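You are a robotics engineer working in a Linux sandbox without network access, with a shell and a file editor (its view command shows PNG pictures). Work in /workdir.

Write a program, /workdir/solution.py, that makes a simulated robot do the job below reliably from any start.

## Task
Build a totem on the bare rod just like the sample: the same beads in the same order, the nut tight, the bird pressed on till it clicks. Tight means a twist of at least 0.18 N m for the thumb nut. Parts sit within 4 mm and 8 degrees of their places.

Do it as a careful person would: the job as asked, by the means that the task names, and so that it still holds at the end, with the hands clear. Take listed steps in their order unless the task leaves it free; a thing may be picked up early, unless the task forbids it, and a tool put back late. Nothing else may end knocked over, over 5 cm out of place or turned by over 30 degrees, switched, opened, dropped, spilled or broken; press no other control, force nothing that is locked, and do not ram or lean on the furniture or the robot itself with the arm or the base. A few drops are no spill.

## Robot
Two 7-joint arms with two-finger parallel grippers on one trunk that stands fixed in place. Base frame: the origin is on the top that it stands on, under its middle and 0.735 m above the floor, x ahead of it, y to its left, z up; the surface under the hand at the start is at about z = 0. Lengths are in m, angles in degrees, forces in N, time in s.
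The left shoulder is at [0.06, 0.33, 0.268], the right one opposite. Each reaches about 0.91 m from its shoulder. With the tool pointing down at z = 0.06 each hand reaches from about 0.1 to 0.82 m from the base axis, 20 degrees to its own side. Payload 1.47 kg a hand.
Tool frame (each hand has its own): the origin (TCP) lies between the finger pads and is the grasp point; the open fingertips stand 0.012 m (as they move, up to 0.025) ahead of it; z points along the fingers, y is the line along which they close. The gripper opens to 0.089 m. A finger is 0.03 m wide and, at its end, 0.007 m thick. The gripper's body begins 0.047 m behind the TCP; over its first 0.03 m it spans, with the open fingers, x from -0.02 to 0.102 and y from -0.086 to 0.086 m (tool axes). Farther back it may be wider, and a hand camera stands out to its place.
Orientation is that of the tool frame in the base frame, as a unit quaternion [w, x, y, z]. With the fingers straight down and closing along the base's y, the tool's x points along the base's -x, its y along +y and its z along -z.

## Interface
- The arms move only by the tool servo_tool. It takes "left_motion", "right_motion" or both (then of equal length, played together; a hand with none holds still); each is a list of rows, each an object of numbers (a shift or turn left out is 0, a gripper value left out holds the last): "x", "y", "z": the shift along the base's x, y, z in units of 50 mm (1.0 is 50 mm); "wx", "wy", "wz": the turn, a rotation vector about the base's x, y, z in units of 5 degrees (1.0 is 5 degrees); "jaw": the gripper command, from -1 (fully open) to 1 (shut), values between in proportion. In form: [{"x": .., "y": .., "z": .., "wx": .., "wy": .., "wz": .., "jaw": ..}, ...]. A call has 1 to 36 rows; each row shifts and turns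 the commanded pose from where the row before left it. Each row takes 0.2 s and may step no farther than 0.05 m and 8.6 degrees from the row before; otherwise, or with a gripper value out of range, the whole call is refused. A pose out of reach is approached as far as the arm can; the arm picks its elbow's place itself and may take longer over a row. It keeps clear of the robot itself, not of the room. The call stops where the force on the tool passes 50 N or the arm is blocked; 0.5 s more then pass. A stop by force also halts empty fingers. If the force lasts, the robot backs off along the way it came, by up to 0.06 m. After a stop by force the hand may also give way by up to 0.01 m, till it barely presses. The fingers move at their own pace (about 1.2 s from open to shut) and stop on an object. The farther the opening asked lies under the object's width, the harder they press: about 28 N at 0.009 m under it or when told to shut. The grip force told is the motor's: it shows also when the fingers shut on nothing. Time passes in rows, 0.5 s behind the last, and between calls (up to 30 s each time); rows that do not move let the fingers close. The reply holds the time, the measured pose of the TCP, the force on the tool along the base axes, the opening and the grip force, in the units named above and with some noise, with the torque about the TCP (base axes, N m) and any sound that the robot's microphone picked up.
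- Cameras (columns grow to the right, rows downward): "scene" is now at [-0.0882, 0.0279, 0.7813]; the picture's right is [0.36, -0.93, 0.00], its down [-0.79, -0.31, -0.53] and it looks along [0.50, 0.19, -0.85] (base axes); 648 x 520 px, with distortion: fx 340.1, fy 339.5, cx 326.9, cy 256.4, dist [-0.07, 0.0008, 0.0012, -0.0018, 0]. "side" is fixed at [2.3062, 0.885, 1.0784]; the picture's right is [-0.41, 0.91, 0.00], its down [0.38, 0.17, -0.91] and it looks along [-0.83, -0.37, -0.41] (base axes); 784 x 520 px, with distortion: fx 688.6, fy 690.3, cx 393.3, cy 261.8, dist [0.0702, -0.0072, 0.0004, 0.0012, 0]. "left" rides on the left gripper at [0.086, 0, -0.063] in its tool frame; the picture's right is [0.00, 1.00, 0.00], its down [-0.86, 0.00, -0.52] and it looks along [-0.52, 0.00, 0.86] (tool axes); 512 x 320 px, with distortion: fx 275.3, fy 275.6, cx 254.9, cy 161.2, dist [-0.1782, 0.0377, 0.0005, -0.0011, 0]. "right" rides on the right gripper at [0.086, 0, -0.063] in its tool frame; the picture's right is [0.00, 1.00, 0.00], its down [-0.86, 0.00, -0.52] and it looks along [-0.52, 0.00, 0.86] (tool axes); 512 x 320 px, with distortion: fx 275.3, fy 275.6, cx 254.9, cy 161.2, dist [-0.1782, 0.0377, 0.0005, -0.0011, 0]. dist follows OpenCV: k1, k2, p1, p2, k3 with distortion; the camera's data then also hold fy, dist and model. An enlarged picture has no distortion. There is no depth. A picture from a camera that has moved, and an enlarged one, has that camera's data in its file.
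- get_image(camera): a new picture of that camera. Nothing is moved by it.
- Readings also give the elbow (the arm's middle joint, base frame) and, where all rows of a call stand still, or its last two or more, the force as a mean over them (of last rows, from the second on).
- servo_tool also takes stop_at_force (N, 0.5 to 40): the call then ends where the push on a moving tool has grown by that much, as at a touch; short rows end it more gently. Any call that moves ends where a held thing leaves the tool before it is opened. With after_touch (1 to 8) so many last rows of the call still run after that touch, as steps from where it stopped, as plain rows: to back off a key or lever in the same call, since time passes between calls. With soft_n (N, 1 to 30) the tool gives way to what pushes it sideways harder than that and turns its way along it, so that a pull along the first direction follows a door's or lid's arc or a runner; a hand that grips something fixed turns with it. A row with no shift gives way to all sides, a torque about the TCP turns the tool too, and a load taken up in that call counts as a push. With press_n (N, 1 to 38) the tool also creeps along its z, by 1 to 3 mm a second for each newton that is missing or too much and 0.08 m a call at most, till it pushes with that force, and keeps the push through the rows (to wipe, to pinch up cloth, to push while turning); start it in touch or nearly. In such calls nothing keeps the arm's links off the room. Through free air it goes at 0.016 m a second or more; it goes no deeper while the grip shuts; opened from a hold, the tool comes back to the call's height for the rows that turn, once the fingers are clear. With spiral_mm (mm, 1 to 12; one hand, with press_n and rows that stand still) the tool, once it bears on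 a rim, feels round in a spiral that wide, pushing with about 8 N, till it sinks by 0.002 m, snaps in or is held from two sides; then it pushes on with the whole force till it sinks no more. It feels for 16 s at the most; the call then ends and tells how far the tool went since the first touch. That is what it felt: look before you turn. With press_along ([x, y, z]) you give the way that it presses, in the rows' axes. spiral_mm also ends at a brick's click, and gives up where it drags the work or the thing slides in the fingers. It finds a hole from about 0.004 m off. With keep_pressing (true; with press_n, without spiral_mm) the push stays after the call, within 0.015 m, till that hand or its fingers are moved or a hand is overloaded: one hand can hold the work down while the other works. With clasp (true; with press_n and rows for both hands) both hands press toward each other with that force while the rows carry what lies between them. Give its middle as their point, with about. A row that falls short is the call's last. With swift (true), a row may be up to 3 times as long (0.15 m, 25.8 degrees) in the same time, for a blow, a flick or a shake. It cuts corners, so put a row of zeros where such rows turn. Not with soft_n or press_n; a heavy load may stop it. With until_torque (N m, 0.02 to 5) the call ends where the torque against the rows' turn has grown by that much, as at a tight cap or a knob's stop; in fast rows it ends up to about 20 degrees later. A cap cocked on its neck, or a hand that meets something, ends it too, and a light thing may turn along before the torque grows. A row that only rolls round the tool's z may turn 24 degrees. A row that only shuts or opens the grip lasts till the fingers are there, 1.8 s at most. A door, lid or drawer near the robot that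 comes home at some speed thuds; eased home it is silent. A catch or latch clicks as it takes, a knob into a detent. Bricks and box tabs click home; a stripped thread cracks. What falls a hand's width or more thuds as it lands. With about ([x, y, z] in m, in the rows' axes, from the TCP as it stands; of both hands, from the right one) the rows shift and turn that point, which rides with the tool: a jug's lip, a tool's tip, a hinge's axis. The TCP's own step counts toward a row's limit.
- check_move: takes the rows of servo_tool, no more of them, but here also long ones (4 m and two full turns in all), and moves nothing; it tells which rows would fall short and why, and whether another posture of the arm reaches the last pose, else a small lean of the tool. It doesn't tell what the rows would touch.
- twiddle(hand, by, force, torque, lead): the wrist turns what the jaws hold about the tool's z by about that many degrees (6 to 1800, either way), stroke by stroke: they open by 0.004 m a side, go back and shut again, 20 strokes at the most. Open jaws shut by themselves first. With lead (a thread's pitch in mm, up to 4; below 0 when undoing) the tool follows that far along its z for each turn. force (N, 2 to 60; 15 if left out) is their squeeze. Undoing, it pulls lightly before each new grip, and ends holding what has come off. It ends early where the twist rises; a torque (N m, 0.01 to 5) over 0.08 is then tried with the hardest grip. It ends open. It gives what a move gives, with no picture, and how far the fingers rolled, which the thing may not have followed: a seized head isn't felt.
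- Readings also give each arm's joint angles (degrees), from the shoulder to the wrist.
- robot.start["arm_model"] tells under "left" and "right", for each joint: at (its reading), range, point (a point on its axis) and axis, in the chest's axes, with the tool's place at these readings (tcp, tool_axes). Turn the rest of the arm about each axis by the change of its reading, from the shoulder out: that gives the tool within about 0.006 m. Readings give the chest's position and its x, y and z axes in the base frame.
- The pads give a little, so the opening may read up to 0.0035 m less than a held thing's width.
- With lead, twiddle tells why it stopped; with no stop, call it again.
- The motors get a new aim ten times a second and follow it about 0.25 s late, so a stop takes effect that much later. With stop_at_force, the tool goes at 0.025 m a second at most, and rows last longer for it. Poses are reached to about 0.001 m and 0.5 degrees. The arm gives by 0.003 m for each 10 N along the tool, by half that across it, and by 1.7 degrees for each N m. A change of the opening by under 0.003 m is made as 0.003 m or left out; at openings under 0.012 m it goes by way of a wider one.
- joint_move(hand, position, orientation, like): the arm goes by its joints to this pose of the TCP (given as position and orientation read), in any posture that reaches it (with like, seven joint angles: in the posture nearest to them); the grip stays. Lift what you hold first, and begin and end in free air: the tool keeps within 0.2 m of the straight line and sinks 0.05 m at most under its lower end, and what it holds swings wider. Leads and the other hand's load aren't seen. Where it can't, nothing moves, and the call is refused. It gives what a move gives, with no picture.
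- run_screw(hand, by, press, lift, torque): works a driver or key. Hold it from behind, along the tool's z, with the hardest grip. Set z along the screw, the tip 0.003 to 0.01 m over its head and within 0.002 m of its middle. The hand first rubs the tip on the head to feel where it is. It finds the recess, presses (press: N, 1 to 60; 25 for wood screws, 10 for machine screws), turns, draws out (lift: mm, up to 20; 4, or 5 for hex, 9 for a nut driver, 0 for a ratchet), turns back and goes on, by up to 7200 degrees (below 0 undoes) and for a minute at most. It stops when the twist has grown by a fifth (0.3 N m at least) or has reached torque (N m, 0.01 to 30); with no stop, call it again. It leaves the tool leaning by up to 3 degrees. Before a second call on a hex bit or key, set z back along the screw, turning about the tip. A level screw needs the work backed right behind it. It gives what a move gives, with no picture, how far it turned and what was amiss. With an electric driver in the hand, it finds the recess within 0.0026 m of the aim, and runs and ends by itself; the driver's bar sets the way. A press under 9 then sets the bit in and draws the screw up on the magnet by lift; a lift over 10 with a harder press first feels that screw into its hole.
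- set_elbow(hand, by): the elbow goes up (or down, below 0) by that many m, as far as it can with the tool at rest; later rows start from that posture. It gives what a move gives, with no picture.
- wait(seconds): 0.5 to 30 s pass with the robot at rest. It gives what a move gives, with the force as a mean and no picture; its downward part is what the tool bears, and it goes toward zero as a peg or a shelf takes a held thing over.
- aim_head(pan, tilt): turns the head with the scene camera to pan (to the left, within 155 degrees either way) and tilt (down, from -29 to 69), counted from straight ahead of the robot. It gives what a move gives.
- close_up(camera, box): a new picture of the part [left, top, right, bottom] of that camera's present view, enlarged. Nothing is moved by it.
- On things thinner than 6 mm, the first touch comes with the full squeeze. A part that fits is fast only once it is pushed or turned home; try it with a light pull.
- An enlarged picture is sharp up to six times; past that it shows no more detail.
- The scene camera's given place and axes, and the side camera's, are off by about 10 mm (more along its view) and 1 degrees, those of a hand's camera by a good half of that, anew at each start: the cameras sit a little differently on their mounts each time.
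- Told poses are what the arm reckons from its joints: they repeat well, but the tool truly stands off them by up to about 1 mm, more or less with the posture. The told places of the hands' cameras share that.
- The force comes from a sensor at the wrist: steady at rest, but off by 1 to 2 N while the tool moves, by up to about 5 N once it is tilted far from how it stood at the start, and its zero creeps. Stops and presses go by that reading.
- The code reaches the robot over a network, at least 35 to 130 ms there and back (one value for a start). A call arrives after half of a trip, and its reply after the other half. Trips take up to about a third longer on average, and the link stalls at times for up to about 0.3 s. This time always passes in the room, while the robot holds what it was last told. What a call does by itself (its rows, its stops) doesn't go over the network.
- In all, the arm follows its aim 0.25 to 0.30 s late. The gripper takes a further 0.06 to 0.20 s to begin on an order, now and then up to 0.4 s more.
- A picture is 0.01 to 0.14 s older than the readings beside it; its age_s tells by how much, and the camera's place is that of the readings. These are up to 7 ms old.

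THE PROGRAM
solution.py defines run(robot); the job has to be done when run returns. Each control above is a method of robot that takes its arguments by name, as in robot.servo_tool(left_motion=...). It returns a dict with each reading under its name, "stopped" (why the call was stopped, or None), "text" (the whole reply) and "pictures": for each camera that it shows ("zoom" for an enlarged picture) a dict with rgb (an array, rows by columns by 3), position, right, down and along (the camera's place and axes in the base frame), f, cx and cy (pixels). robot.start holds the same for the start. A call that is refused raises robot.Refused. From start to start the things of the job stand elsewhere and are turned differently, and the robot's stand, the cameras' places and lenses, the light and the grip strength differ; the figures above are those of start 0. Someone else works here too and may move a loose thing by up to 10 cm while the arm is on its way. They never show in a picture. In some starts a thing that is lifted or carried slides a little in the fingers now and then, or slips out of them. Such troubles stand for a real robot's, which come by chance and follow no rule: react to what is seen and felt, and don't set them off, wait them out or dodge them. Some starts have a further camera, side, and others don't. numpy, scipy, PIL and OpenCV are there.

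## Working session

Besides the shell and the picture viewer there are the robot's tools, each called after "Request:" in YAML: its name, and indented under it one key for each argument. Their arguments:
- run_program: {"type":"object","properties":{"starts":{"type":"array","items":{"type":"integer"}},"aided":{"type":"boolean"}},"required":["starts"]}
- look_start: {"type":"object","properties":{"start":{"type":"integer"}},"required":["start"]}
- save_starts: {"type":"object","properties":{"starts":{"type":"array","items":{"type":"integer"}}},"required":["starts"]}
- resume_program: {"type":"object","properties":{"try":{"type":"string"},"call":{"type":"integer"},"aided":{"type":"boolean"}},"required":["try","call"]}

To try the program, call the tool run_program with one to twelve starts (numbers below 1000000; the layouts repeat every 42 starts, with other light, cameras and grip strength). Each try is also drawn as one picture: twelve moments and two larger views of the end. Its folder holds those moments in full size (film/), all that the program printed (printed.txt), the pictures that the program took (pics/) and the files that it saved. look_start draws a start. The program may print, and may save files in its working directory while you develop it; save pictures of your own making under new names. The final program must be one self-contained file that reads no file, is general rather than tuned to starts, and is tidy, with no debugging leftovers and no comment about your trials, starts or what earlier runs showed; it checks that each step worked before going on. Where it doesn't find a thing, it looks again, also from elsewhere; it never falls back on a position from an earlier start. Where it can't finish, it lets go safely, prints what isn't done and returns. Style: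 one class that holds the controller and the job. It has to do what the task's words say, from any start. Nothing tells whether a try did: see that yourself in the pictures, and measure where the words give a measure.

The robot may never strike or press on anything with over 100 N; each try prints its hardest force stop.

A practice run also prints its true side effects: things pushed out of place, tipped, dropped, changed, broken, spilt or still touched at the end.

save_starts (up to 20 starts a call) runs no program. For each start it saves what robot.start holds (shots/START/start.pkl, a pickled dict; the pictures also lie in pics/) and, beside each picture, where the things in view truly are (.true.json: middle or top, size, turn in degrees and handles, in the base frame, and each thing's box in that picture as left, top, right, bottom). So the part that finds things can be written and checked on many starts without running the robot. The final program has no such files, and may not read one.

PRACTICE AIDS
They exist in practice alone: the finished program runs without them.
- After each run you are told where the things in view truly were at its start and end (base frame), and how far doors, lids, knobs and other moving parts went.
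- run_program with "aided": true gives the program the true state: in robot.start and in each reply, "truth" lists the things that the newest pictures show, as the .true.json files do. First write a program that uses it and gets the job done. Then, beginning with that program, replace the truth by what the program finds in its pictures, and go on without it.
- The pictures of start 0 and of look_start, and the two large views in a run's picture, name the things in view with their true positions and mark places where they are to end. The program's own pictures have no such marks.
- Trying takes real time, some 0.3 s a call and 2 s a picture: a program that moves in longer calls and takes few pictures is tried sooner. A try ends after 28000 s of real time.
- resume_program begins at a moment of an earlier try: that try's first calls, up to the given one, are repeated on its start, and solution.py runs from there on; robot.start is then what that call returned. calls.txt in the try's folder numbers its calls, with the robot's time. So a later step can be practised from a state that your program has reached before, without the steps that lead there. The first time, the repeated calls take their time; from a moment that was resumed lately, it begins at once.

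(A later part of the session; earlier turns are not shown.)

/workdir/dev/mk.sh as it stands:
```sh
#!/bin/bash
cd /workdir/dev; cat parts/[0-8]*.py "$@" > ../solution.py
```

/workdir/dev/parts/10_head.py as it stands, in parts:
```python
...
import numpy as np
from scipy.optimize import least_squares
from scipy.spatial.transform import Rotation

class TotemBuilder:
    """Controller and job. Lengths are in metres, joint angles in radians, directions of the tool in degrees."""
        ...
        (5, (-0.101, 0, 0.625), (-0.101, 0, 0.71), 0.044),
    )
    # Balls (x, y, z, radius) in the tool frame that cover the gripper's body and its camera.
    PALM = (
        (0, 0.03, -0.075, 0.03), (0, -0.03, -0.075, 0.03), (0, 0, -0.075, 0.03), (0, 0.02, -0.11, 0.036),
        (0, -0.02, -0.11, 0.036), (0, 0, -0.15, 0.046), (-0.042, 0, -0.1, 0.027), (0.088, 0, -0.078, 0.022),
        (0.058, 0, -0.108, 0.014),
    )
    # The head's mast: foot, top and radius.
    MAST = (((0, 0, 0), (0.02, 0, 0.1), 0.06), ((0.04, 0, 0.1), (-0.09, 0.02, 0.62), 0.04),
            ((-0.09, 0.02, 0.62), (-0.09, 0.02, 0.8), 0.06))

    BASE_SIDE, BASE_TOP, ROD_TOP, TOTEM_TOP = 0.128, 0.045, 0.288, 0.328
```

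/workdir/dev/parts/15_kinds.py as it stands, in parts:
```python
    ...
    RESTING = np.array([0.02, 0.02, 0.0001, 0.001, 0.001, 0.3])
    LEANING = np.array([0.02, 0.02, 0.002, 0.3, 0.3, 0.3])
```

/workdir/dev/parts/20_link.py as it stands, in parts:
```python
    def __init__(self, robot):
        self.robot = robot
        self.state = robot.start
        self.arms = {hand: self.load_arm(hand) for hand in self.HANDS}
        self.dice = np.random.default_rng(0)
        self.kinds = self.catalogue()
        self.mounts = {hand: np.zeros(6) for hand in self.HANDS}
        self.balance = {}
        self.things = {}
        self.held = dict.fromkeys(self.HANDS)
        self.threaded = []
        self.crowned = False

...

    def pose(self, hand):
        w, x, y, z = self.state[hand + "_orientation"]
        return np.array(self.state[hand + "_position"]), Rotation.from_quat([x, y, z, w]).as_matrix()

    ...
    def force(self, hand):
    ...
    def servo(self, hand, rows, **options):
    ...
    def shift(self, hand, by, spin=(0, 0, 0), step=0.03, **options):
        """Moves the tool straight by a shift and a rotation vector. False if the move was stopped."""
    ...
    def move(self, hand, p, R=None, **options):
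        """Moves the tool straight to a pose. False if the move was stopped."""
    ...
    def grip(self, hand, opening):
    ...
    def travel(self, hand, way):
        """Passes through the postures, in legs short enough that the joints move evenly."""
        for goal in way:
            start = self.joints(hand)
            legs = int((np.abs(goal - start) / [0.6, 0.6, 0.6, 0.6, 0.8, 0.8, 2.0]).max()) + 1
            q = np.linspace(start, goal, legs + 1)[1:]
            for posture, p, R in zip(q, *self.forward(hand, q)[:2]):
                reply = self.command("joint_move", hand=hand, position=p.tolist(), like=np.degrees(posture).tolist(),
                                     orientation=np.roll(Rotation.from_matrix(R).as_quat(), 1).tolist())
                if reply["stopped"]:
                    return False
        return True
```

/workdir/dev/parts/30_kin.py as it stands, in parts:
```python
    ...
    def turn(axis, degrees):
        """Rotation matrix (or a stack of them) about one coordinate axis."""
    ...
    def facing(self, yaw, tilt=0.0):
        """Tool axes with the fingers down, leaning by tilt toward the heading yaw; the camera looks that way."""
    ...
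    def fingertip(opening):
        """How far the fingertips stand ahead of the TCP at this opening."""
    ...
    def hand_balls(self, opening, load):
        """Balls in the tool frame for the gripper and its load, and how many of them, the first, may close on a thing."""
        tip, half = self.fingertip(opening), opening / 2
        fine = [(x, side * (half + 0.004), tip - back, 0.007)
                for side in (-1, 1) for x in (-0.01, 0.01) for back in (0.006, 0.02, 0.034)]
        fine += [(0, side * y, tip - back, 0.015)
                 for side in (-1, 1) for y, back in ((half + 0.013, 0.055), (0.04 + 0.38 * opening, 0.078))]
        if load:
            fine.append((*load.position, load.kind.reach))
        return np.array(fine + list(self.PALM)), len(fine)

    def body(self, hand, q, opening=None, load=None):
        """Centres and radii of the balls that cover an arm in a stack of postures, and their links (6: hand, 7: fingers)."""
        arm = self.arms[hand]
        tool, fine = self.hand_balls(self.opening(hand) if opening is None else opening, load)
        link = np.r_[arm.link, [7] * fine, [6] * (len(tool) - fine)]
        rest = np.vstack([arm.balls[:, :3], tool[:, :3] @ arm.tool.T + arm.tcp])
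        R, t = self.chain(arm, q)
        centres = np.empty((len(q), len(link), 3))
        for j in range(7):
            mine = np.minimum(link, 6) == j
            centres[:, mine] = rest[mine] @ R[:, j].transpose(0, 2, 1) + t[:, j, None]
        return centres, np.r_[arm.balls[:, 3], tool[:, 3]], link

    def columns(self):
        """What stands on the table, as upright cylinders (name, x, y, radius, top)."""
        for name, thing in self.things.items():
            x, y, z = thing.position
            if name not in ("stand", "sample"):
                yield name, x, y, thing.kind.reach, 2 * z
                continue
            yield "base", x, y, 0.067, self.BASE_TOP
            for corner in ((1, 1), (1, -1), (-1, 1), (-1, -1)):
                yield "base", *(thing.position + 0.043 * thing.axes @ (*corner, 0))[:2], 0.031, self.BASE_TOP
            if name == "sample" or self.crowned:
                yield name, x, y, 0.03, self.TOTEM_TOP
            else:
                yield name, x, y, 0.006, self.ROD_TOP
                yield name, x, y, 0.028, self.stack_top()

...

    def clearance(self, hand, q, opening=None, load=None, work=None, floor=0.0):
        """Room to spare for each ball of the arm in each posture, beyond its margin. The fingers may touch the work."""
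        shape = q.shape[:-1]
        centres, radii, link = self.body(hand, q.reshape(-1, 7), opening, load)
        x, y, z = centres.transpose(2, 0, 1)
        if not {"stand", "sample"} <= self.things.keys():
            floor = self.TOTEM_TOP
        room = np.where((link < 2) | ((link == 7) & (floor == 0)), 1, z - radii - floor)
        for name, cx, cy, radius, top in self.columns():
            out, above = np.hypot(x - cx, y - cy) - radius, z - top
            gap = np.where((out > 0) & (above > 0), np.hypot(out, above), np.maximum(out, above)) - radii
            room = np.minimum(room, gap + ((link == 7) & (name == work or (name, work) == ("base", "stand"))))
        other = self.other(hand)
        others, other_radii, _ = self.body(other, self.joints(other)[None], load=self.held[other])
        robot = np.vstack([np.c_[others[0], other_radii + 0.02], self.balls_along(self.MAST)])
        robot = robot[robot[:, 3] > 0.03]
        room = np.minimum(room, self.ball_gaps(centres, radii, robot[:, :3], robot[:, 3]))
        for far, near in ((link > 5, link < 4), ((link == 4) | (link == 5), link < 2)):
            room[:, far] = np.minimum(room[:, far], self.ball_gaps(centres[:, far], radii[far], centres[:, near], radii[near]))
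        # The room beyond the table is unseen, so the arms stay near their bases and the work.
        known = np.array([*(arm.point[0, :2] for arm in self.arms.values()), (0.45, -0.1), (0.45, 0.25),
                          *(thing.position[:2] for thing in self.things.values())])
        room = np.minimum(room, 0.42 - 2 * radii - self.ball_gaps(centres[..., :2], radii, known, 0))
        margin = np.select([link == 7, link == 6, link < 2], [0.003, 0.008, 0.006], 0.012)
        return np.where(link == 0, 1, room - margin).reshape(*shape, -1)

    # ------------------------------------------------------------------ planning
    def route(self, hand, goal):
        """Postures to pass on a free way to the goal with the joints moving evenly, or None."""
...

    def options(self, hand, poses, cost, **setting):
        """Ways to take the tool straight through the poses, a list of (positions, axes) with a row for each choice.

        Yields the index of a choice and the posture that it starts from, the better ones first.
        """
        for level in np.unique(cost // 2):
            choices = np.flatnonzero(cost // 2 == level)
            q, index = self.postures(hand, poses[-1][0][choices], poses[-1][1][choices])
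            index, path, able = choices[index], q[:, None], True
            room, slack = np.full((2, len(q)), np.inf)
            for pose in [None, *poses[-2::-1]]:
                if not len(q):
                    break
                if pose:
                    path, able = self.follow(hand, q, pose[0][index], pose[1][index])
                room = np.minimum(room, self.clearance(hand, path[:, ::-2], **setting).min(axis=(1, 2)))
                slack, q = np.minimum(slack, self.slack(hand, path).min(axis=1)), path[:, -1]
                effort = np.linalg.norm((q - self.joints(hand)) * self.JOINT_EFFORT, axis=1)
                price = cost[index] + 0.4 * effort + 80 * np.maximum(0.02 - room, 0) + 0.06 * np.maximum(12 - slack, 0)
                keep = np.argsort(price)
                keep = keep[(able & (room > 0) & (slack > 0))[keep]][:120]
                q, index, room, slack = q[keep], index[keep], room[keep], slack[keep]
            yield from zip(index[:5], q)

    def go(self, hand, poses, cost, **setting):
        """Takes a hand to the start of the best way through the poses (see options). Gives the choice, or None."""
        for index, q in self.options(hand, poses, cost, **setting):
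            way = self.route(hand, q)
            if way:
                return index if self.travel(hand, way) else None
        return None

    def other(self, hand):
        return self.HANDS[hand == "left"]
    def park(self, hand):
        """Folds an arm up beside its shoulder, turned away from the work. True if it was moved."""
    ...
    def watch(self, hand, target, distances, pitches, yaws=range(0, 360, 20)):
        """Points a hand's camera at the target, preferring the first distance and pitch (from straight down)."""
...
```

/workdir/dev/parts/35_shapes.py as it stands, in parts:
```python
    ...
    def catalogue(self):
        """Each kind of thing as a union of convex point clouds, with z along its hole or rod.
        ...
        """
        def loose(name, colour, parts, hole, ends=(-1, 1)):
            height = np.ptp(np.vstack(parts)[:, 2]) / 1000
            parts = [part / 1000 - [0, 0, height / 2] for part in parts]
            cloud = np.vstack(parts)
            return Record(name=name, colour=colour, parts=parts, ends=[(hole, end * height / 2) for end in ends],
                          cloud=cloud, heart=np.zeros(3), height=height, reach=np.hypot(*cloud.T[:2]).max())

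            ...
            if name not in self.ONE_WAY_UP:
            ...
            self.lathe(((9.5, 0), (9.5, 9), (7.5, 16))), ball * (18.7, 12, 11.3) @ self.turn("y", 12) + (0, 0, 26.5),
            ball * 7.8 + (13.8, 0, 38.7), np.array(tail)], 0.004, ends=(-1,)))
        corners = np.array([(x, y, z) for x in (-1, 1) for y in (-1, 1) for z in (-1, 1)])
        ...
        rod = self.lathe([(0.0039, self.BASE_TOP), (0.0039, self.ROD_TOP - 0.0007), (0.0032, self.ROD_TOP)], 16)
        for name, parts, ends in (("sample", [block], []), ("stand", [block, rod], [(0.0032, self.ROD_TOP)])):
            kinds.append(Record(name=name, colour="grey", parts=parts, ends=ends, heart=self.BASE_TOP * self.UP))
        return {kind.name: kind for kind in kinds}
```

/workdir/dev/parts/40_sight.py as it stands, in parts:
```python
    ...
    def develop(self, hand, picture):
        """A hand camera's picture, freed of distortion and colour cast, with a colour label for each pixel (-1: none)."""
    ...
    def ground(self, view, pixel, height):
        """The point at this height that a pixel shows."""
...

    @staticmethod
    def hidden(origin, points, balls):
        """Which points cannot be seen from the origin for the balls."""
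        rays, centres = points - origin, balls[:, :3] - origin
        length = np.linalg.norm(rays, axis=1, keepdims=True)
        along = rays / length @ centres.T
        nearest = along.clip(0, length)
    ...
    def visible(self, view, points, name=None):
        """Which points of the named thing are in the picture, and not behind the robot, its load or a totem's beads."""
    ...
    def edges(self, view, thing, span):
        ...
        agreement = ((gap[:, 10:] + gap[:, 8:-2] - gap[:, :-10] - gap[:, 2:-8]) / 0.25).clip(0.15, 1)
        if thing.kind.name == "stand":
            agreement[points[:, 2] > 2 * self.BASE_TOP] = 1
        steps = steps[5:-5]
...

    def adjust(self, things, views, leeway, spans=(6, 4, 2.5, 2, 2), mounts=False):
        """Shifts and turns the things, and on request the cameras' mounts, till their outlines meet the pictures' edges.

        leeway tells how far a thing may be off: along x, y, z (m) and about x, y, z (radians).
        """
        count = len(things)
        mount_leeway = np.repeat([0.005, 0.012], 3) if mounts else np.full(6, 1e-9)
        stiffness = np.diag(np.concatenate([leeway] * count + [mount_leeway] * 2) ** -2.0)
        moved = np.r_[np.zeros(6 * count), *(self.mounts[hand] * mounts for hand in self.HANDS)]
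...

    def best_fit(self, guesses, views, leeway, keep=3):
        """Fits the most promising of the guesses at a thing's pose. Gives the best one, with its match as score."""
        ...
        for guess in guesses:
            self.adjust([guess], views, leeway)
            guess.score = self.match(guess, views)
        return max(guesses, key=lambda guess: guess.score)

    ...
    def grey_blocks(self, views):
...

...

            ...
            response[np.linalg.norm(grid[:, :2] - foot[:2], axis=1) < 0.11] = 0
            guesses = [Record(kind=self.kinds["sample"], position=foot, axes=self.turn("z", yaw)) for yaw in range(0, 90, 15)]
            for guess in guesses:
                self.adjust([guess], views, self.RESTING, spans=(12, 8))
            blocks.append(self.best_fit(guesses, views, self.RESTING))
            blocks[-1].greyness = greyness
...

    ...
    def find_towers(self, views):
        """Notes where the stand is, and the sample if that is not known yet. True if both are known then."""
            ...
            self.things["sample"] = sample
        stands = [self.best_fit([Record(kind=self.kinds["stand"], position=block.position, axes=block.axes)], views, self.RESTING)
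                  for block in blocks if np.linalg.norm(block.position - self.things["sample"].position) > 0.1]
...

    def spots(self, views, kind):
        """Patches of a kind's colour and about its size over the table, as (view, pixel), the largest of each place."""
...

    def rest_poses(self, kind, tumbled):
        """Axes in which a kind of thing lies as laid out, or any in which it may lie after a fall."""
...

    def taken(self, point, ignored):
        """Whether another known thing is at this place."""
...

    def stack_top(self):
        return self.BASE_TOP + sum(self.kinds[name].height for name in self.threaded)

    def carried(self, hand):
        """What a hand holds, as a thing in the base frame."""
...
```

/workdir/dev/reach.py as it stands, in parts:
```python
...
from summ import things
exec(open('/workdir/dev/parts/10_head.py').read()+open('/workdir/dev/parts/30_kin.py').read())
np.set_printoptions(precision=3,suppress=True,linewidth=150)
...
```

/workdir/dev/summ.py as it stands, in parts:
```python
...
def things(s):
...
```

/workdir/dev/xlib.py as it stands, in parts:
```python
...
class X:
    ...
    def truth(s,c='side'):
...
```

```bash
cd /workdir/dev; python3 - <<'E'
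def sub(p,a,b,n=1):
    s=open(p).read(); assert s.count(a)>=1,(p,a); open(p,'w').write(s.replace(a,b) if n==0 else s.replace(a,b,n))
sub('parts/10_head.py',"from scipy.optimize import least_squares\n","")
k='parts/30_kin.py'
s=open(k).read()
a=s.index("    def clearance(self"); b=s.index("        other = self.other(hand)\n")
s=s[:a]+'''    def room_on_table(self, centres, radii, link, work=None, floor=0.0):
        """Gap from each ball to the table, or a floor above it, and what stands there. The fingers may touch the work."""
        x, y, z = np.moveaxis(centres, -1, 0)
        if not {"stand", "sample"} <= self.things.keys():
            floor = self.TOTEM_TOP
        room = np.where((link < 2) | ((link == 7) & (floor == 0)), 1, z - radii - floor)
        for name, cx, cy, radius, top in self.columns():
            out, above = np.hypot(x - cx, y - cy) - radius, z - top
            gap = np.where((out > 0) & (above > 0), np.hypot(out, above), np.maximum(out, above)) - radii
            room = np.minimum(room, gap + ((link == 7) & (name == work or (name, work) == ("base", "stand"))))
        return room

    def clearance(self, hand, q, opening=None, load=None, **table):
        """Room to spare for each ball of the arm in each posture, beyond its margin."""
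        shape = q.shape[:-1]
        centres, radii, link = self.body(hand, q.reshape(-1, 7), opening, load)
        room = self.room_on_table(centres, radii, link, **table)
'''+s[b:]
s=s.replace('''        margin = np.select([link == 7, link == 6, link < 2], [0.003, 0.008, 0.006], 0.012)
        return np.where(link == 0, 1, room - margin).reshape(*shape, -1)
''','''        return np.where(link == 0, 1, room - self.MARGINS[link]).reshape(*shape, -1)
''')
s=s.replace('''"""Balls in the tool frame for the gripper and its load, and how many of them, the first, may close on a thing."""''','''"""Balls in the tool frame for the gripper and its load, and their links (6: palm, 7: fingers and load)."""''')
s=s.replace("return np.array(fine + list(self.PALM)), len(fine)","return np.array(fine + list(self.PALM)), np.repeat([7, 6], [len(fine), len(self.PALM)])")
s=s.replace('''        tool, fine = self.hand_balls(self.opening(hand) if opening is None else opening, load)
        link = np.r_[arm.link, [7] * fine, [6] * (len(tool) - fine)]
''','''        tool, tool_link = self.hand_balls(opening or self.opening(hand), load)
        link = np.r_[arm.link, tool_link]
''')
s=s.replace(", and their links (6: hand, 7: fingers).",", and their links.")
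s=s.replace("yield name, x, y, 0.006, self.ROD_TOP\n","yield name, x, y, 0.006, self.ROD_TOP - 0.007\n")
s=s.replace("yield name, x, y, thing.kind.reach, 2 * z\n","yield name, x, y, thing.kind.reach, z + (thing.kind.cloud @ thing.axes[2]).max()\n")
s=s.replace('''    def options(self, hand, poses, cost, **setting):''','''    def options(self, hand, poses, cost, opening=None, load=None, **table):''')
s=s.replace('''        for level in np.unique(cost // 2):
            choices = np.flatnonzero(cost // 2 == level)
''','''        balls, link = self.hand_balls(opening or self.opening(hand), load)
        centres = np.array([p[:, None] + balls[:, :3] @ R.transpose(0, 2, 1) for p, R in poses])
        fits = (self.room_on_table(centres, balls[:, 3], link, **table) > self.MARGINS[link]).all(axis=(0, 2))
        for level in np.unique(cost[fits] // 2):
            choices = np.flatnonzero(fits & (cost // 2 == level))
''')
s=s.replace("self.clearance(hand, path[:, ::-2], **setting)","self.clearance(hand, path[:, ::-2], opening, load, **table)")
s=s.replace('''        """Takes a hand to the start of the best way through the poses (see options). Gives the choice, or None."""
        for index, q in self.options(hand, poses, cost, **setting):
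            way = self.route(hand, q)
            if way:
                return index if self.travel(hand, way) else None
        return None
''','''        """Takes a hand to the start of the best way through the poses (see options). Gives the choice, or None."""
        for index, q in self.options(hand, poses, cost, **setting):
            way = self.route(hand, q)
            if way:
                self.travel(hand, way)
                return index
        return None
''')
open(k,'w').write(s)
sub('parts/10_head.py',"    # The head's mast","    MARGINS = np.array([0.006, 0.006, 0.012, 0.012, 0.012, 0.012, 0.008, 0.003])\n    # The head's mast")
l='parts/20_link.py'
sub(l,'''                if reply["stopped"]:
                    return False
        return True
''','''                self.require(not reply["stopped"], reply["stopped"])
''')
sub(l,'''    def pose(self, hand):''','''    @staticmethod
    def require(condition, trouble):
        if not condition:
            raise RuntimeError(trouble)

    def pose(self, hand):''')
sub(l,"        self.threaded = []\n","        self.table = [arm.point[0] for arm in self.arms.values()]\n        self.threaded = []\n")
# shapes
h='parts/35_shapes.py'
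sub(h,"cloud=cloud, heart=np.zeros(3), height=height,","cloud=cloud, heart=np.zeros(3), grip=np.array(grip), height=height,")
sub(h,"def loose(name, colour, parts, hole, ends=(-1, 1)):","def loose(name, colour, parts, hole, ends=(-1, 1), grip=(0, 0, 0)):")
sub(h,"0.004, ends=(-1,)))","0.004, ends=(-1,), grip=(-0.002, 0, 0.012)))")
sub(h,'''        for name, parts, ends in (("sample", [block], []), ("stand", [block, rod], [(0.0032, self.ROD_TOP)])):
''','''        tip = [(0.0032, self.ROD_TOP)]
        for name, parts, ends in (("sample", [block], []), ("stand", [block, rod], tip), ("rod", [rod], tip)):
''')
g='parts/40_sight.py'
sub(g,'''        if thing.kind.name == "stand":
            agreement''','''        if thing.kind.name in ("stand", "rod"):
            agreement''')
sub(g,'''    def best_fit(self, guesses, views, leeway, keep=3):''','''    def best_fit(self, guesses, views, keep=3, spans=(6, 4, 2.5, 2, 2)):''')
sub(g,"            self.adjust([guess], views, leeway)\n","            self.adjust([guess], views, spans)\n")
sub(g,"def adjust(self, things, views, leeway, spans=(6, 4, 2.5, 2, 2), mounts=False):","def adjust(self, things, views, spans, mounts=False):")
sub(g,"        leeway tells how far a thing may be off: along x, y, z (m) and about x, y, z (radians).\n","        A thing's leeway tells how far it may be off, and spans how many pixels each round searches.\n")
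sub(g,"np.concatenate([leeway] * count + [mount_leeway] * 2)","np.concatenate([thing.leeway for thing in things] + [mount_leeway] * 2)")
sub(g,'''guesses = [Record(kind=self.kinds["sample"], position=foot, axes=self.turn("z", yaw)) for yaw in range(0, 90, 15)]''','''guesses = [self.thing("sample", foot, self.turn("z", yaw)) for yaw in range(0, 90, 15)]''')
sub(g,"self.adjust([guess], views, self.RESTING, spans=(12, 8))","self.adjust([guess], views, (12, 8))")
sub(g,"self.best_fit(guesses, views, self.RESTING))","self.best_fit(guesses, views))")
s=open(g).read()
a=s.index("        stands = [self.best_fit("); b=s.index("    def spots(")
s=s[:a]+'''        stands = [self.best_fit([self.thing("stand", block.position, block.axes)], views) for block in blocks
                  if block.greyness > 0.7 and np.linalg.norm(block.position - self.things["sample"].position) > 0.1]
        stand = max(stands, key=lambda stand: stand.score, default=None)
        if stand is None or stand.score < 0.37:
            return False
        self.things["stand"] = stand
        return True

'''+s[b:]
a=s.index("    def rest_poses("); b=s.index("    def taken(")
s=s[:a]+'''    def rest_poses(self, name, tumbled):
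        """Axes and leeway for each way in which a thing lies as laid out, or in which it may lie after a fall."""
        bird = name == "bird"
        poses = [(84, roll, self.RESTING) for roll in (0, 180)] if bird else [(0, 0, self.RESTING)]
        if tumbled:
            one_way = name in self.ONE_WAY_UP
            poses += [(180 * (not bird), 0, self.RESTING)] * one_way
            poses += [(tilt, roll, self.LEANING) for tilt in (30, 55, 75, 90, 105, 125, 150)[:7 if one_way else 4]
                      for roll in ((0, 90, 180, 270) if bird else (0,))]
        return [(self.turn("z", yaw) @ self.turn("x", tilt) @ self.turn("z", roll), leeway)
                for tilt, roll, leeway in poses for yaw in (range(0, 360, 20) if bird or tilt % 180 else (0,))]

    def support(self, point):
        """The height of what lies under a point: the stand's base or the table."""
        stand = self.things["stand"]
        return self.BASE_TOP * (np.abs((point - stand.position) @ stand.axes)[:2].max() < self.BASE_SIDE / 2)

    def identify(self, names, views, tumbled=False):
        """Looks for the named loose things in the pictures and notes their poses. Gives the names of those not found."""
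        fits = []
        for name in names:
            for view, pixel in self.spots(views, self.kinds[name]):
                for level in {0, self.support(self.ground(view, pixel, self.BASE_TOP + 0.016)) * tumbled}:
                    guesses = [self.thing(name, self.ground(view, pixel, level - (self.kinds[name].cloud @ axes[2]).min()), axes, leeway)
                               for axes, leeway in self.rest_poses(name, tumbled)]
                    if not self.taken(guesses[0].position, names) and self.support(guesses[0].position) == level:
                        fits.append(self.best_fit(guesses, views, keep=10 if tumbled else 3))
        missing = list(names)
        for fit in sorted(fits, key=lambda fit: -fit.score):
            if fit.score > self.GOOD_MATCH and fit.kind.name in missing and not self.taken(fit.position, missing):
                self.things[fit.kind.name] = fit
                missing.remove(fit.kind.name)
        return missing

'''+s[b:]
a=s.index("    def carried(")
s=s[:a]+'''    def thing(self, name, position, axes, leeway=RESTING):
        return Record(kind=self.kinds[name], position=position, axes=axes, leeway=leeway)

    def carried(self, hand):
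        """What a hand holds, as a thing in the base frame."""
        p, R = self.pose(hand)
        load = self.held[hand]
        return self.thing(load.kind.name, p + R @ load.position, R @ load.axes, self.SLIDING)
'''
open(g,'w').write(s)
sub('parts/15_kinds.py',"    LEANING = np.array([0.02, 0.02, 0.002, 0.3, 0.3, 0.3])\n","    LEANING = np.array([0.02, 0.02, 0.002, 0.3, 0.3, 0.3])\n    SLIDING = np.array([0.0003, 0.0003, 0.01, 0.05, 0.05, 0.05])\n")
E
cat > parts/50_job.py <<'E'

    # ------------------------------------------------------------------ looking around

    def use(self, hand):
        """Makes room for a hand by parking the other one."""
        self.park(self.other(hand))
        return hand

    def overviews(self, hand):
        """Pictures of all parts of the table, one by one."""
        for x, y, yaw in ((0.3, 0.05, 300), (0.6, 0.05, 20), (0.55, 0.35, 100), (0.25, 0.4, 190)):
            if self.watch(self.use(hand), np.array([x, y, 0]), (0.5, 0.55, 0.6), (20, 30, 10), range(yaw - 40, yaw + 41, 20)):
                yield self.look(hand)

    def survey(self):
        """Finds the two towers from afar, then the loose things, and with them how the cameras sit on their mounts."""
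        self.move("right", np.r_[self.pose("right")[0][:2], 0.41])
        views = []
        for yaw in (90, 55, 110, 35, 130, 15):
            if self.watch("right", np.array([0.35, 0.25, 0.1]), (0.65, 0.7), (45, 35), (yaw, yaw - 10, yaw + 10)):
                views.append(self.look("right"))
                if len(views) > 1 and self.find_towers(views):
                    break
        self.require("stand" in self.things, "the sample and the stand were not found")
        views += self.overviews("left")
        self.adjust(list(self.things.values()), views, (12, 10, 8, 6, 4, 3), mounts=True)
        self.identify([*self.TURNED, "bird"], views)
        self.adjust(list(self.things.values()), views, (4, 3, 2, 2), mounts=True)
        self.table += [thing.position for thing in self.things.values()]

    def side_views(self, tower):
        """Pictures of a tower from the side, one by one, each from another place."""
        for hand in self.HANDS:
            for yaws in (range(0, 360, 20), *(range(first, first + 120, 20) for first in (0, 120, 240))):
                if self.watch(self.use(hand), self.things[tower].position + [0, 0, 0.16], (0.36, 0.42, 0.5), (70, 60, 50), yaws):
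                    yield self.look(hand)

    def read_sample(self):
        """The sample's beads from the bottom up, once two pictures agree on a stack that fills the rod."""
        readings = []
        for view in self.side_views("sample"):
            beads = self.read_totem("sample", view)
            if beads in readings and self.stack_top(beads) > self.ROD_TOP - 0.04:
                return beads
            readings.append(beads)
        raise RuntimeError("the sample could not be read")

    def confirm(self, name, views):
        """Refits a thing near its known pose. False, with nothing changed, if the pictures do not show it there."""
        known = self.things[name]
        fit = self.best_fit([self.thing(name, known.position, known.axes, known.leeway)], views, spans=(14, 8, 4, 2.5, 2))
        if fit.score > self.GOOD_MATCH:
            self.things[name] = fit
        return fit.score > self.GOOD_MATCH

    def review(self, name, views):
        """Brings the poses of the loose things that the newest picture shows up to date. True if the named one is among them."""
        shown = [other for other, thing in self.things.items() if other not in ("stand", "sample")
                 and self.visible(views[-1], thing.position + 1.3 * thing.kind.cloud[::7] @ thing.axes.T).all()]
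        missing = self.identify([other for other in shown if other != name and not self.confirm(other, views)], views)
        if name in self.things and self.confirm(name, views):
            return True
        return name not in self.identify([name] + [other for other in missing if other in self.things], views, tumbled=True)

    def search(self, name, near):
        """Looks for a thing that has gone astray: around a point first, then all over the table, and on the rod."""
        def pictures():
            for hand in self.HANDS:
                for yaws in (range(0, 360, 20), *(range(first, first + 120, 20) for first in (0, 120, 240))):
                    if self.watch(self.use(hand), near * [1, 1, 0], (0.36, 0.42, 0.5), (25, 35, 15, 45), yaws):
                        yield self.look(hand)
                yield from self.overviews(hand)

        views = []
        for view in pictures():
            views.append(view)
            if self.on_rod(name, view):
                return self.threaded.append(name)
            if len(views) > 1 and self.review(name, views[-3:]):
                return None
        raise RuntimeError("it was not found")

    def seat(self, name):
        """The height of a thing's middle once it is home."""
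        return (self.BIRD_FOOT if name == "bird" else self.stack_top()) + self.kinds[name].height / 2

    def on_rod(self, name, view):
        """Whether the picture shows the thing on the rod, right on top of what is there already."""
        place = self.things["stand"].position + (self.seat(name) + self.NUT_TRAVEL * (name == "nut")) * self.UP
        turns = range(0, 360, 20) if name == "bird" else (0,)
        fit = self.best_fit([self.thing(name, place, self.turn("z", yaw), self.THREADED) for yaw in turns], [view])
        return fit.score > 0.35 and np.linalg.norm(fit.position - place) < 0.007

    # ------------------------------------------------------------------ picking up and setting down

    def grasps(self, thing):
        """Groups of tool axes that close across a thing's hole, the upright ones first, and the place for the tool."""
        kind, upright = thing.kind, abs(thing.axes[2, 2]) > 0.99
        across = thing.axes[:, 0] if upright else np.cross(self.UP, thing.axes[:, 2])
        heading = np.degrees(np.arctan2(across[1], across[0]))
        groups = [np.arange(0, 360, 15)] if upright and kind.name != "bird" else [[heading + 90], [heading - 90]]
        for tilt in (0, -15, 15, -30, -45):
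            for yaws in groups:
                R = self.facing(yaws, tilt)
                p = self.grasp_place(thing, R[0])
                if (p[2] - thing.position[2]) * abs(R[0, 2, 0]) < 0.012:
                    yield p, R

    def grasp_place(self, thing, R):
        """Where the tool goes to take a thing: as low over its grip as the fingertips allow."""
        point = thing.position + thing.axes @ thing.kind.grip
        dip = self.fingertip(2 * thing.kind.reach - 0.003) * abs(R[2, 2]) + 0.015 * abs(R[2, 0])
        return np.r_[point[:2], max(point[2], self.support(point) + dip + 0.003)]

    @staticmethod
    def in_tool(thing, p, R):
        return Record(kind=thing.kind, position=(thing.position - p) @ R, axes=R.T @ thing.axes)

    def approach(self, name):
        """Takes a hand over a thing, if possible in a way from which that hand can go on to thread it. Gives the hand."""
        thing = self.things[name]
        opening = 2 * thing.kind.reach + 0.016
        ways = [(hand, p, R) for hand in self.HANDS for p, R in self.grasps(thing)]
        ways.sort(key=lambda way: abs(way[2][0, 2, 0]) + 0.3 * (way[0] == "right") + 0.6 * (way[2][0, :, 0] @ thing.axes[:, 2] > 0.5))
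        for onward in (True, False):
            for hand, p, R in ways:
                places = np.tile(p, (len(R), 1))
                plan = [(places + 0.08 * self.UP, R), (places, R)], np.zeros(len(R))
                if not self.feasible(hand, *plan, opening=opening, work=name):
                    continue
                load = self.in_tool(thing, p, R[0])
                if onward and not self.feasible(hand, *self.threadings(load), opening=opening, load=load, work="stand"):
                    continue
                self.grip(self.use(hand), opening)
                if self.go(hand, *plan, work=name) is not None:
                    return hand
        raise RuntimeError("it is out of reach")

    def fetch(self, name):
        """Picks a thing up and lifts it. Gives the hand that holds it."""
        expected = self.things[name]
        hand = self.approach(name)
        views = [self.look(hand)]
        if not self.review(name, views):
            self.astray = self.things.pop(name).position
        self.require(name in self.things, "it is no longer where it was")
        thing, R = self.things[name], self.pose(hand)[1]
        self.require(np.linalg.norm(thing.position - expected.position) < 0.012, "it lies elsewhere now")
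        if abs(thing.axes[2, 2]) < 0.99:
            R = self.turn("z", np.degrees(np.arctan(R[:, 1] @ thing.axes[:, 2] / (np.cross(R[:, 1], self.UP) @ thing.axes[:, 2])))) @ R
        p = self.grasp_place(thing, R)
        self.move(hand, p + 0.05 * self.UP, R)
        down = self.move(hand, p, R, stop_at_force=5)
        views.append(self.look(hand))
        there = self.confirm(name, views[1:]) and np.linalg.norm(self.things[name].position - thing.position) < 0.005
        if not (down and there):
            self.shift(hand, 0.08 * self.UP)
            raise RuntimeError("it moved, or something is in the way")
        thing = self.thing(name, thing.position, thing.axes, np.maximum(thing.leeway, [0, 0, 0.0012, 0, 0, 0]))
        self.adjust([thing], views, (4, 2.5, 2))
        self.grip(hand, 0)
        p, R = self.pose(hand)
        thing.position = thing.position - R[:, 1] * ((thing.position + thing.axes @ thing.kind.grip - p) @ R[:, 1])
        thing.leeway = np.r_[0.003, 0.003, 0.0001, thing.leeway[3:].clip(0.03 * (name == "bird"), 0.1)]
        self.best_fit([thing], [self.look(hand)])
        if self.opening(hand) < 0.015 or thing.score < 0.3:
            self.let_go(hand, 2 * thing.kind.reach + 0.016)
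            raise RuntimeError("the fingers missed it")
        self.held[hand] = self.in_tool(thing, p, R)
        self.taken_at = p[2] - self.support(p), R
        del self.things[name]
        self.require(self.shift(hand, 0.08 * self.UP), "the lift was stopped")
        self.load_slid(hand, self.look(hand))
        return hand

    def load_slid(self, hand, view):
        """Checks that the load is still between the fingers, and notes where it is if it has slid. True if it has."""
        was = self.carried(hand)
        guesses = [self.thing(was.kind.name, was.position - drop * self.UP, was.axes, self.SLIDING) for drop in np.arange(0, 0.02, 0.003)]
        now = self.best_fit(guesses, [view])
        self.require(self.opening(hand) > 0.015 and now.score > 0.3, "it slipped")
        if np.linalg.norm(now.position - was.position) < 0.002 and now.axes[:, 2] @ was.axes[:, 2] > np.cos(np.radians(2.5)):
            return False
        self.held[hand] = self.in_tool(now, *self.pose(hand))
        self.require(self.held[hand].position[2] < self.fingertip(self.opening(hand)) - 0.002, "it slid to the fingertips")
        return True

    def let_go(self, hand, opening):
        """Opens the fingers and draws the hand back along them."""
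        self.grip(hand, opening)
        self.held[hand] = None
        self.shift(hand, -0.08 * self.pose(hand)[1][:, 2])

    def set_down(self, hand):
        """Puts the load down as it lay before, on a free spot that lies well for both arms."""
        load, (height, R) = self.held[hand], self.taken_at
        corners = np.array(self.table)[self.dice.integers(len(self.table), size=(400, 3))]
        spots = np.einsum("ij,ijk->ik", self.dice.dirichlet(np.ones(3), 400), corners)[:, :2]
        room = np.min([np.linalg.norm(spots - (x, y), axis=1) - radius for _, x, y, radius, _ in self.columns()], axis=0)
        cost = 15 * np.linalg.norm(spots - (0.42, 0.03), axis=1) + 150 * np.maximum(0.07 - room, 0)
        best = np.repeat(np.argsort(cost)[:40], 4)
        p, R = np.c_[spots[best], np.full(len(best), height)], self.turn("z", self.dice.uniform(0, 360, len(best))) @ R
        opening = self.opening(hand) + 0.016
        choice = self.go(hand, [(p + 0.08 * self.UP, R), (p, R)], cost[best], opening=opening, load=load)
        self.require(choice is not None, "there is no place to put it down")
        self.move(hand, p[choice] - 0.0005 * self.UP, stop_at_force=4)
        thing = self.carried(hand)
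        self.astray = thing.position
        self.let_go(hand, opening)

    def free_hands(self):
        """After a setback: puts down what a hand still holds, and lets a fallen thing come to rest."""
        for _ in range(3):
            for hand in [hand for hand in self.HANDS if self.held[hand]]:
                self.command("wait", seconds=2)
                if self.opening(hand) < 0.015:
                    self.astray, self.held[hand] = self.pose(hand)[0], None
                    continue
                try:
                    self.set_down(hand)
                except (RuntimeError, self.robot.Refused) as trouble:
                    print("Setting down:", trouble)

    # ------------------------------------------------------------------ threading

    def threadings(self, load):
        """Poses and costs of the ways to thread a load: look at the rod twice, slip it on, swing the hand aside, lower, draw back.

        With the fingers down the palm meets the rod's tip early, so the hand may swing about the bead, which the rod holds upright.
        """
        kind, seat = load.kind, self.seat(load.kind.name)
        through = max(self.ROD_TOP - kind.height / 2 - 0.004, seat)
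        rows = []
        for axis in [load.axes[:, 2]] + [-load.axes[:, 2]] * (kind.name not in self.ONE_WAY_UP):
            lean = np.degrees(np.arctan2(-axis[0], -axis[2]))
            for swung in (lean, 50, -75) if abs(lean) < 115 else ():
                if kind.name in self.TURNED and kind.name != "nut" and abs(swung - lean) < 95:
                    falls = (0.005, 0.02, 0.035, 0.05, 0.065, 0.08)
                else:
                    falls = (0,) * (swung == lean)
                rows += [(yaw, lean, swung, np.degrees(np.arcsin(axis[1])), min(seat + fall, through), 24 * fall + 4 * (swung != lean))
                         for yaw in range(0, 360, 20) for fall in falls]
        yaw, lean, swung, skew, low, cost = np.reshape(rows, (-1, 6)).T
        R, aside = (self.turn("z", yaw) @ self.turn("x", skew) @ self.facing(0, tilt) for tilt in (lean, swung))

        def place(height, axes):
            return self.things["stand"].position + np.multiply.outer(height, self.UP) - axes @ load.position, axes

        over = place(self.ROD_TOP + kind.height / 2 + 0.015, R)
        back = over[0] - R[:, :, 2] * (0.04 + 0.045 * R[:, 2, :1].clip(0, 1))
        lowered = place(low, aside)
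        return [(back + 0.03 * R[:, :, 1], R), (back - 0.03 * R[:, :, 1], R), over, place(through, R), place(through, aside),
                lowered, (lowered[0] - 0.08 * aside[:, :, 2], aside)], cost

    def rod_tip(self, views):
        """Where two close pictures show the rod's tip, or None if the stand is not where it was."""
        stand = self.things["stand"]
        stand = self.best_fit([self.thing("stand", stand.position, stand.axes)], views)
        rod = self.best_fit([self.thing("rod", stand.position, stand.axes, self.UPRIGHT_ROD)], views, spans=(5, 4, 3, 2, 2))
        return rod.position + self.ROD_TOP * rod.axes[:, 2] if rod.score > 0.15 else None

    def slip_on(self, hand, tip, depth):
        """Lowers the load over the rod's tip, feeling for the hole if need be. True if it went on."""
        def sunk():
            return tip[2] - self.carried(hand).position[2] + self.held[hand].kind.height / 2

        self.shift(hand, np.r_[tip[:2] - self.carried(hand).position[:2], sunk() + 0.005])
        self.shift(hand, (sunk() - depth) * self.UP, step=0.002, stop_at_force=3)
        if sunk() < 0.005 and self.opening(hand) > 0.015:
            self.servo(hand, [{}] * 2, press_n=4, spiral_mm=4, press_along=[0, 0, -1])
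        if sunk() < 0.005:
            self.shift(hand, 0.03 * self.UP)
            return False
        if sunk() > depth + 0.002:
            self.shift(hand, (sunk() - depth) * self.UP)
        return True

    def swing(self, hand, R):
        """Swings the hand about the bead, which turns between the pads, and eases back till the bead is loose on the rod again."""
        load = self.held[hand]
        spin = self.spin(self.pose(hand)[1], R)
        if np.linalg.norm(spin) > 0.1:
            slack = spin / np.linalg.norm(spin) * (0.035 + 0.0026 / load.kind.height)
            for part in (spin + slack, -slack):
                self.shift(hand, np.zeros(3), part, about=(self.pose(hand)[1] @ load.position).tolist())

    def lower(self, hand, height):
        """Lowers a threaded bead till the tool is at this height."""
        for _ in range(4):
            gap = self.pose(hand)[0][2] - height
            if gap < 0.004 or self.shift(hand, -gap * self.UP, stop_at_force=5) or self.opening(hand) < 0.015:
                return

    def thread(self, hand):
        """Puts the load on the rod, as far down as it goes without force or as the hand can take it."""
        for _ in range(4):
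            load = self.held[hand]
            poses, cost = self.threadings(load)
            choice = self.go(hand, poses, cost, opening=self.opening(hand) + 0.014, load=load, work="stand")
            self.require(choice is not None, "this hand cannot bring it to the rod")
            _, beside, over, through, _, lowered, _ = [(p[choice], R[choice]) for p, R in poses]
            views = [self.look(hand)]
            self.require(self.move(hand, *beside), "the move over the rod was stopped")
            views.append(self.look(hand))
            if self.load_slid(hand, views[-1]):
                continue
            tip = self.rod_tip(views)
            if tip is None:
                self.require(self.find_towers(views) or self.find_towers(list(self.overviews(hand))), "the stand is gone")
                continue
            self.require(self.move(hand, *over), "the move over the rod was stopped")
            if self.slip_on(hand, tip, over[0][2] - through[0][2] - 0.015):
                self.swing(hand, lowered[1])
                if load.kind.name not in ("nut", "bird"):
                    self.lower(hand, lowered[0][2])
                return
        raise RuntimeError("it does not go on the rod")

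    def mount(self, name):
        """Gets a thing onto the rod, with a new attempt after each setback."""
        for _ in range(10):
            try:
                if name not in self.things:
                    self.search(name, self.astray)
                if name in self.threaded:
                    return
                hand = self.fetch(name)
                self.thread(hand)
                if name == "bird":
                    self.click(hand)
                self.astray = self.things["stand"].position
                self.let_go(hand, self.opening(hand) + 0.014)
                if self.on_rod(name, self.look(hand)):
                    self.threaded.append(name)
                    return
            except (RuntimeError, self.robot.Refused) as trouble:
                print(f"The {name}: {trouble}.")
                self.free_hands()
        raise RuntimeError(f"the {name} is not on the rod")

    # ------------------------------------------------------------------ nut and bird

    def tighten(self):
        """Spins the nut down with the fingertips till it is tight."""
        yaw = np.arange(0, 360, 20.0)
        p = np.tile(self.things["stand"].position + (self.stack_top() + self.NUT_TRAVEL + 0.012) * self.UP, (len(yaw), 1))
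        poses = [(p + 0.06 * self.UP, self.facing(yaw))] + [(p, self.facing(yaw - roll)) for roll in (0, 75, 150)]
        for hand in self.HANDS:
            self.grip(self.use(hand), 0.046)
            choice = self.go(hand, poses, 0 * yaw, work="stand")
            if choice is not None:
                break
        self.require(choice is not None, "no hand can turn the nut")
        self.move(hand, p[choice], stop_at_force=4)
        for _ in range(6):
            reply = self.command("twiddle", hand=hand, by=1800, force=15, torque=0.26, lead=1.25)
            if "torque asked" in (reply["stopped"] or ""):
                break
        self.let_go(hand, 0.05)

    def click(self, hand):
        """Presses the held bird home."""
        self.shift(hand, -0.008 * self.UP, step=0.001, stop_at_force=24)
        self.crowned = "snap" in self.state["text"]

    def work(self):
        try:
            self.survey()
            for name in self.read_sample():
                self.mount(name)
            self.mount("nut")
            self.tighten()
            self.mount("bird")
        except (RuntimeError, self.robot.Refused) as trouble:
            print(f"Not done: {trouble}.")
        for hand in self.HANDS:
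            self.park(hand)
E
cat > parts/90_run.py <<'E'


def run(robot):
    TotemBuilder(robot).work()
E
python3 - <<'E'
def sub(p,a,b):
    s=open(p).read(); assert a in s,(p,a); open(p,'w').write(s.replace(a,b,1))
import os; os.chdir('/workdir/dev')
sub('parts/15_kinds.py',"    SLIDING =","    THREADED = np.array([0.002, 0.002, 0.003, 0.02, 0.02, 0.3])\n    UPRIGHT_ROD = np.array([0.004, 0.004, 0.003, 0.015, 0.015, 0.001])\n    SLIDING =")
sub('parts/10_head.py',"    BASE_SIDE, BASE_TOP, ROD_TOP, TOTEM_TOP = 0.128, 0.045, 0.288, 0.328\n","    BASE_SIDE, BASE_TOP, ROD_TOP, TOTEM_TOP = 0.128, 0.045, 0.288, 0.328\n    NUT_TRAVEL, BIRD_FOOT = 0.007, 0.278\n")
sub('parts/20_link.py',"        self.threaded = []\n","        self.astray = np.array([0.4, 0.2, 0.0])\n        self.taken_at = None\n        self.threaded = []\n")
sub('parts/40_sight.py','''    def stack_top(self):
        return self.BASE_TOP + sum(self.kinds[name].height for name in self.threaded)
''','''    def stack_top(self, names=None):
        """The height up to which the named things, or those threaded so far, cover a rod."""
        return self.BASE_TOP + sum(self.kinds[name].height for name in (self.threaded if names is None else names))
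''')
sub('parts/30_kin.py','''    def go(self, hand''','''    def feasible(self, hand, poses, cost, **setting):
        return next(self.options(hand, poses, cost, **setting), None) is not None

    def go(self, hand''')
sub('parts/30_kin.py','''if name == "sample" or self.crowned:''','''if name == "sample" or "bird" in self.threaded:''')
E
cat > dbg.py <<'E'


import pickle, os, time, traceback
np.set_printoptions(precision=4,suppress=True,linewidth=200)
SHORT={'totem':'stand','thumb':'nut'}
class Dbg(TotemBuilder):
    calls=0; shots=0; verbose=False; saving=True; truth={}
    def __init__(s,robot,resume=None):
        s.logf=open('log.txt','w'); s.cpu=time.process_time()
        if resume:
            s.__dict__.update(pickle.load(open(resume,'rb'))); s.robot=robot; s.kinds=s.catalogue()
            for t in [*s.things.values(),*filter(None,s.held.values())]: t.kind=s.kinds[t.kind.name]
            if 'left_position' in robot.start: s.state=robot.start
        else: super().__init__(robot); s.truth={}; s.learn(robot.start)
    def log(s,*a): print('[%d %.0f]'%(s.calls,s.state['t']),*a,file=s.logf,flush=True)
    def brain(s): 
        d={k:v for k,v in s.__dict__.items() if k not in('robot','logf','cpu')}; d['state']={k:v for k,v in s.state.items() if k!='pictures'}; return d
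    def keep(s,name):
        pickle.dump(s.brain(),open(f'{s.calls}_{name}.ckpt','wb')); s.log('==== CKPT',name,'cpu %.0f'%(time.process_time()-s.cpu))
    def learn(s,r):
        s.truth={**s.truth,**{SHORT.get(t['name'].split()[0],t['name'].split()[0]):t for t in r.get('truth',[])}}
    def true(s,n):
        t=s.truth.get(n)
        if not t: return None
        p=np.array(t['centre'],float)
        if n in('stand','sample'): p[2]=0
        return p
    def err(s,n,p):
        return '' if s.true(n) is None else 'err %s tilt %s'%(((p-s.true(n))*1000).round(1),s.truth[n]['tilt'])
    def command(s,control,**a):
        s.calls+=1
        try: r=super().command(control,**a)
        except s.robot.Refused as e: s.log('REFUSED',control,e); raise
        std=('stopped in row','stops so far','hardest press','t:','left_','right_','chest','head pan','left joints allow','right joints allow','truth','The force is a mean','force mean')
        extra=[l for l in r['text'].split('\n') if not l.startswith(std)]
        h=a.get('hand','right' if 'right_motion' in a else 'left')
        if s.verbose or extra or r['stopped']: s.log('  ',control[:5],h[0],r[h+'_position'],'F',r[h+'_wrist_force'],'T',r[h+'_ft_torque'],'o',r[h+'_opening'],r[h+'_grasp_force'],r['stopped'] or '',extra or '')
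        return r
    def look(s,hand):
        s.calls+=1; r=s.robot.get_image(camera=hand); s.learn(r); pic=r['pictures'][hand]
        if s.saving: pickle.dump((pic,s.brain(),hand),open(f'v{s.calls}.pkl','wb'))
        v=s.develop(hand,pic); v.call=s.calls; return v
    def survey(s):
        super().survey(); s.log('survey',' '.join('%s %.2f'%(n[:4],t.score)+('' if s.true(n) is None else '/%.0f'%(1000*np.linalg.norm((t.position-s.true(n))[:2]))) for n,t in s.things.items()),'MISSING',set(s.kinds)-set(s.things)-{'rod'},[(m[:3]*1000).round(1) for m in s.mounts.values()])
    def read_totem(s,t,v):
        r=super().read_totem(t,v); s.log('read',v.call,' '.join(r)); return r
    def mount(s,n): s.keep(n); return super().mount(n)
    def tighten(s): s.keep('tighten'); return super().tighten()
    def search(s,n,*a):
        s.keep('search'); r=super().search(n,*a); t=s.things.get(n); s.log('FOUND',n,'on rod' if t is None else (t.position,t.axes[:,2],round(t.score,2),s.err(n,t.position))); return r
    def approach(s,n):
        t0=time.process_time(); h=super().approach(n); R=s.pose(h)[1]; s.log('approach',n,h,'tilt %.0f'%np.degrees(np.arcsin(-R[2,0])),'cpu %.0f'%(time.process_time()-t0)); return h
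    def best_fit(s,*a,**k):
        s.fit=super().best_fit(*a,**k); return s.fit
    def confirm(s,n,v):
        r=super().confirm(n,v); 
        if not r or s.fit.score<.55: s.log('  confirm',n,v[-1].call,r,'%.2f'%s.fit.score,s.err(n,s.fit.position))
        return r
    def load_slid(s,h,v):
        w=s.carried(h); 
        try: return super().load_slid(h,v)
        finally: s.log('  load',v.call,'%.2f'%s.fit.score,'slide %.1f'%((s.fit.position-w.position)[2]*1000),'turn %.1f'%np.degrees(np.arccos(min(1,s.fit.axes[:,2]@w.axes[:,2]))),'o',s.opening(h),s.state[h+'_grasp_force'],s.err(w.kind.name,s.carried(h).position))
    def thread(s,h): s.keep('thread'); return super().thread(h)
    def rod_tip(s,v):
        t=super().rod_tip(v); h=v[0].hand; c=s.carried(h); R=s.pose(h)[1]; x=''
        if t is not None and s.true('stand') is not None: x='err %s REL(tool) %s'%(((t-s.true('stand')-[0,0,.288])*1000).round(1),(((t-s.true('stand')-[0,0,.288])-(c.position-s.true(c.kind.name)))@R*1000).round(1))
        s.log('  tip',v[0].call,'%.2f'%s.fit.score,None if t is None else ((t-s.things['stand'].position-[0,0,.288])*1000).round(1),'lean %.0f'%np.degrees(np.arctan2(-R[2,0],-R[2,2])),x); return t
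    def swing(s,h,R): s.keep('swing'); return super().swing(h,R)
    def let_go(s,h,o):
        if s.held[h]: R=s.pose(h)[1]; s.log('  let go, above seat %.0f'%((s.carried(h).position[2]-s.seat(s.held[h].kind.name))*1000),'lean %.0f'%np.degrees(np.arctan2(-R[2,0],-R[2,2])),'F',s.force(h))
        return super().let_go(h,o)
    def on_rod(s,n,v):
        r=super().on_rod(n,v); s.log('  on_rod',n,v.call,r,'%.2f'%s.fit.score,((s.fit.position-s.things['stand'].position-[0,0,s.seat(n)])*1000).round(1)); return r
    def require(s,c,t):
        if not c: s.log('TROUBLE',t)
        return super().require(c,t)
    def work(s):
        try: super().work()
        finally: s.log('end cpu %.0f'%(time.process_time()-s.cpu))
E
cat > r_all.py <<'E'
def run(robot): Dbg(robot).work()
E
./mk.sh dbg.py r_all.py; python3 -c "import ast;ast.parse(open('/workdir/solution.py').read())"; python3 -m pyflakes ../solution.py 2>&1 | head
```

```text
python3.13: No module named pyflakes
```

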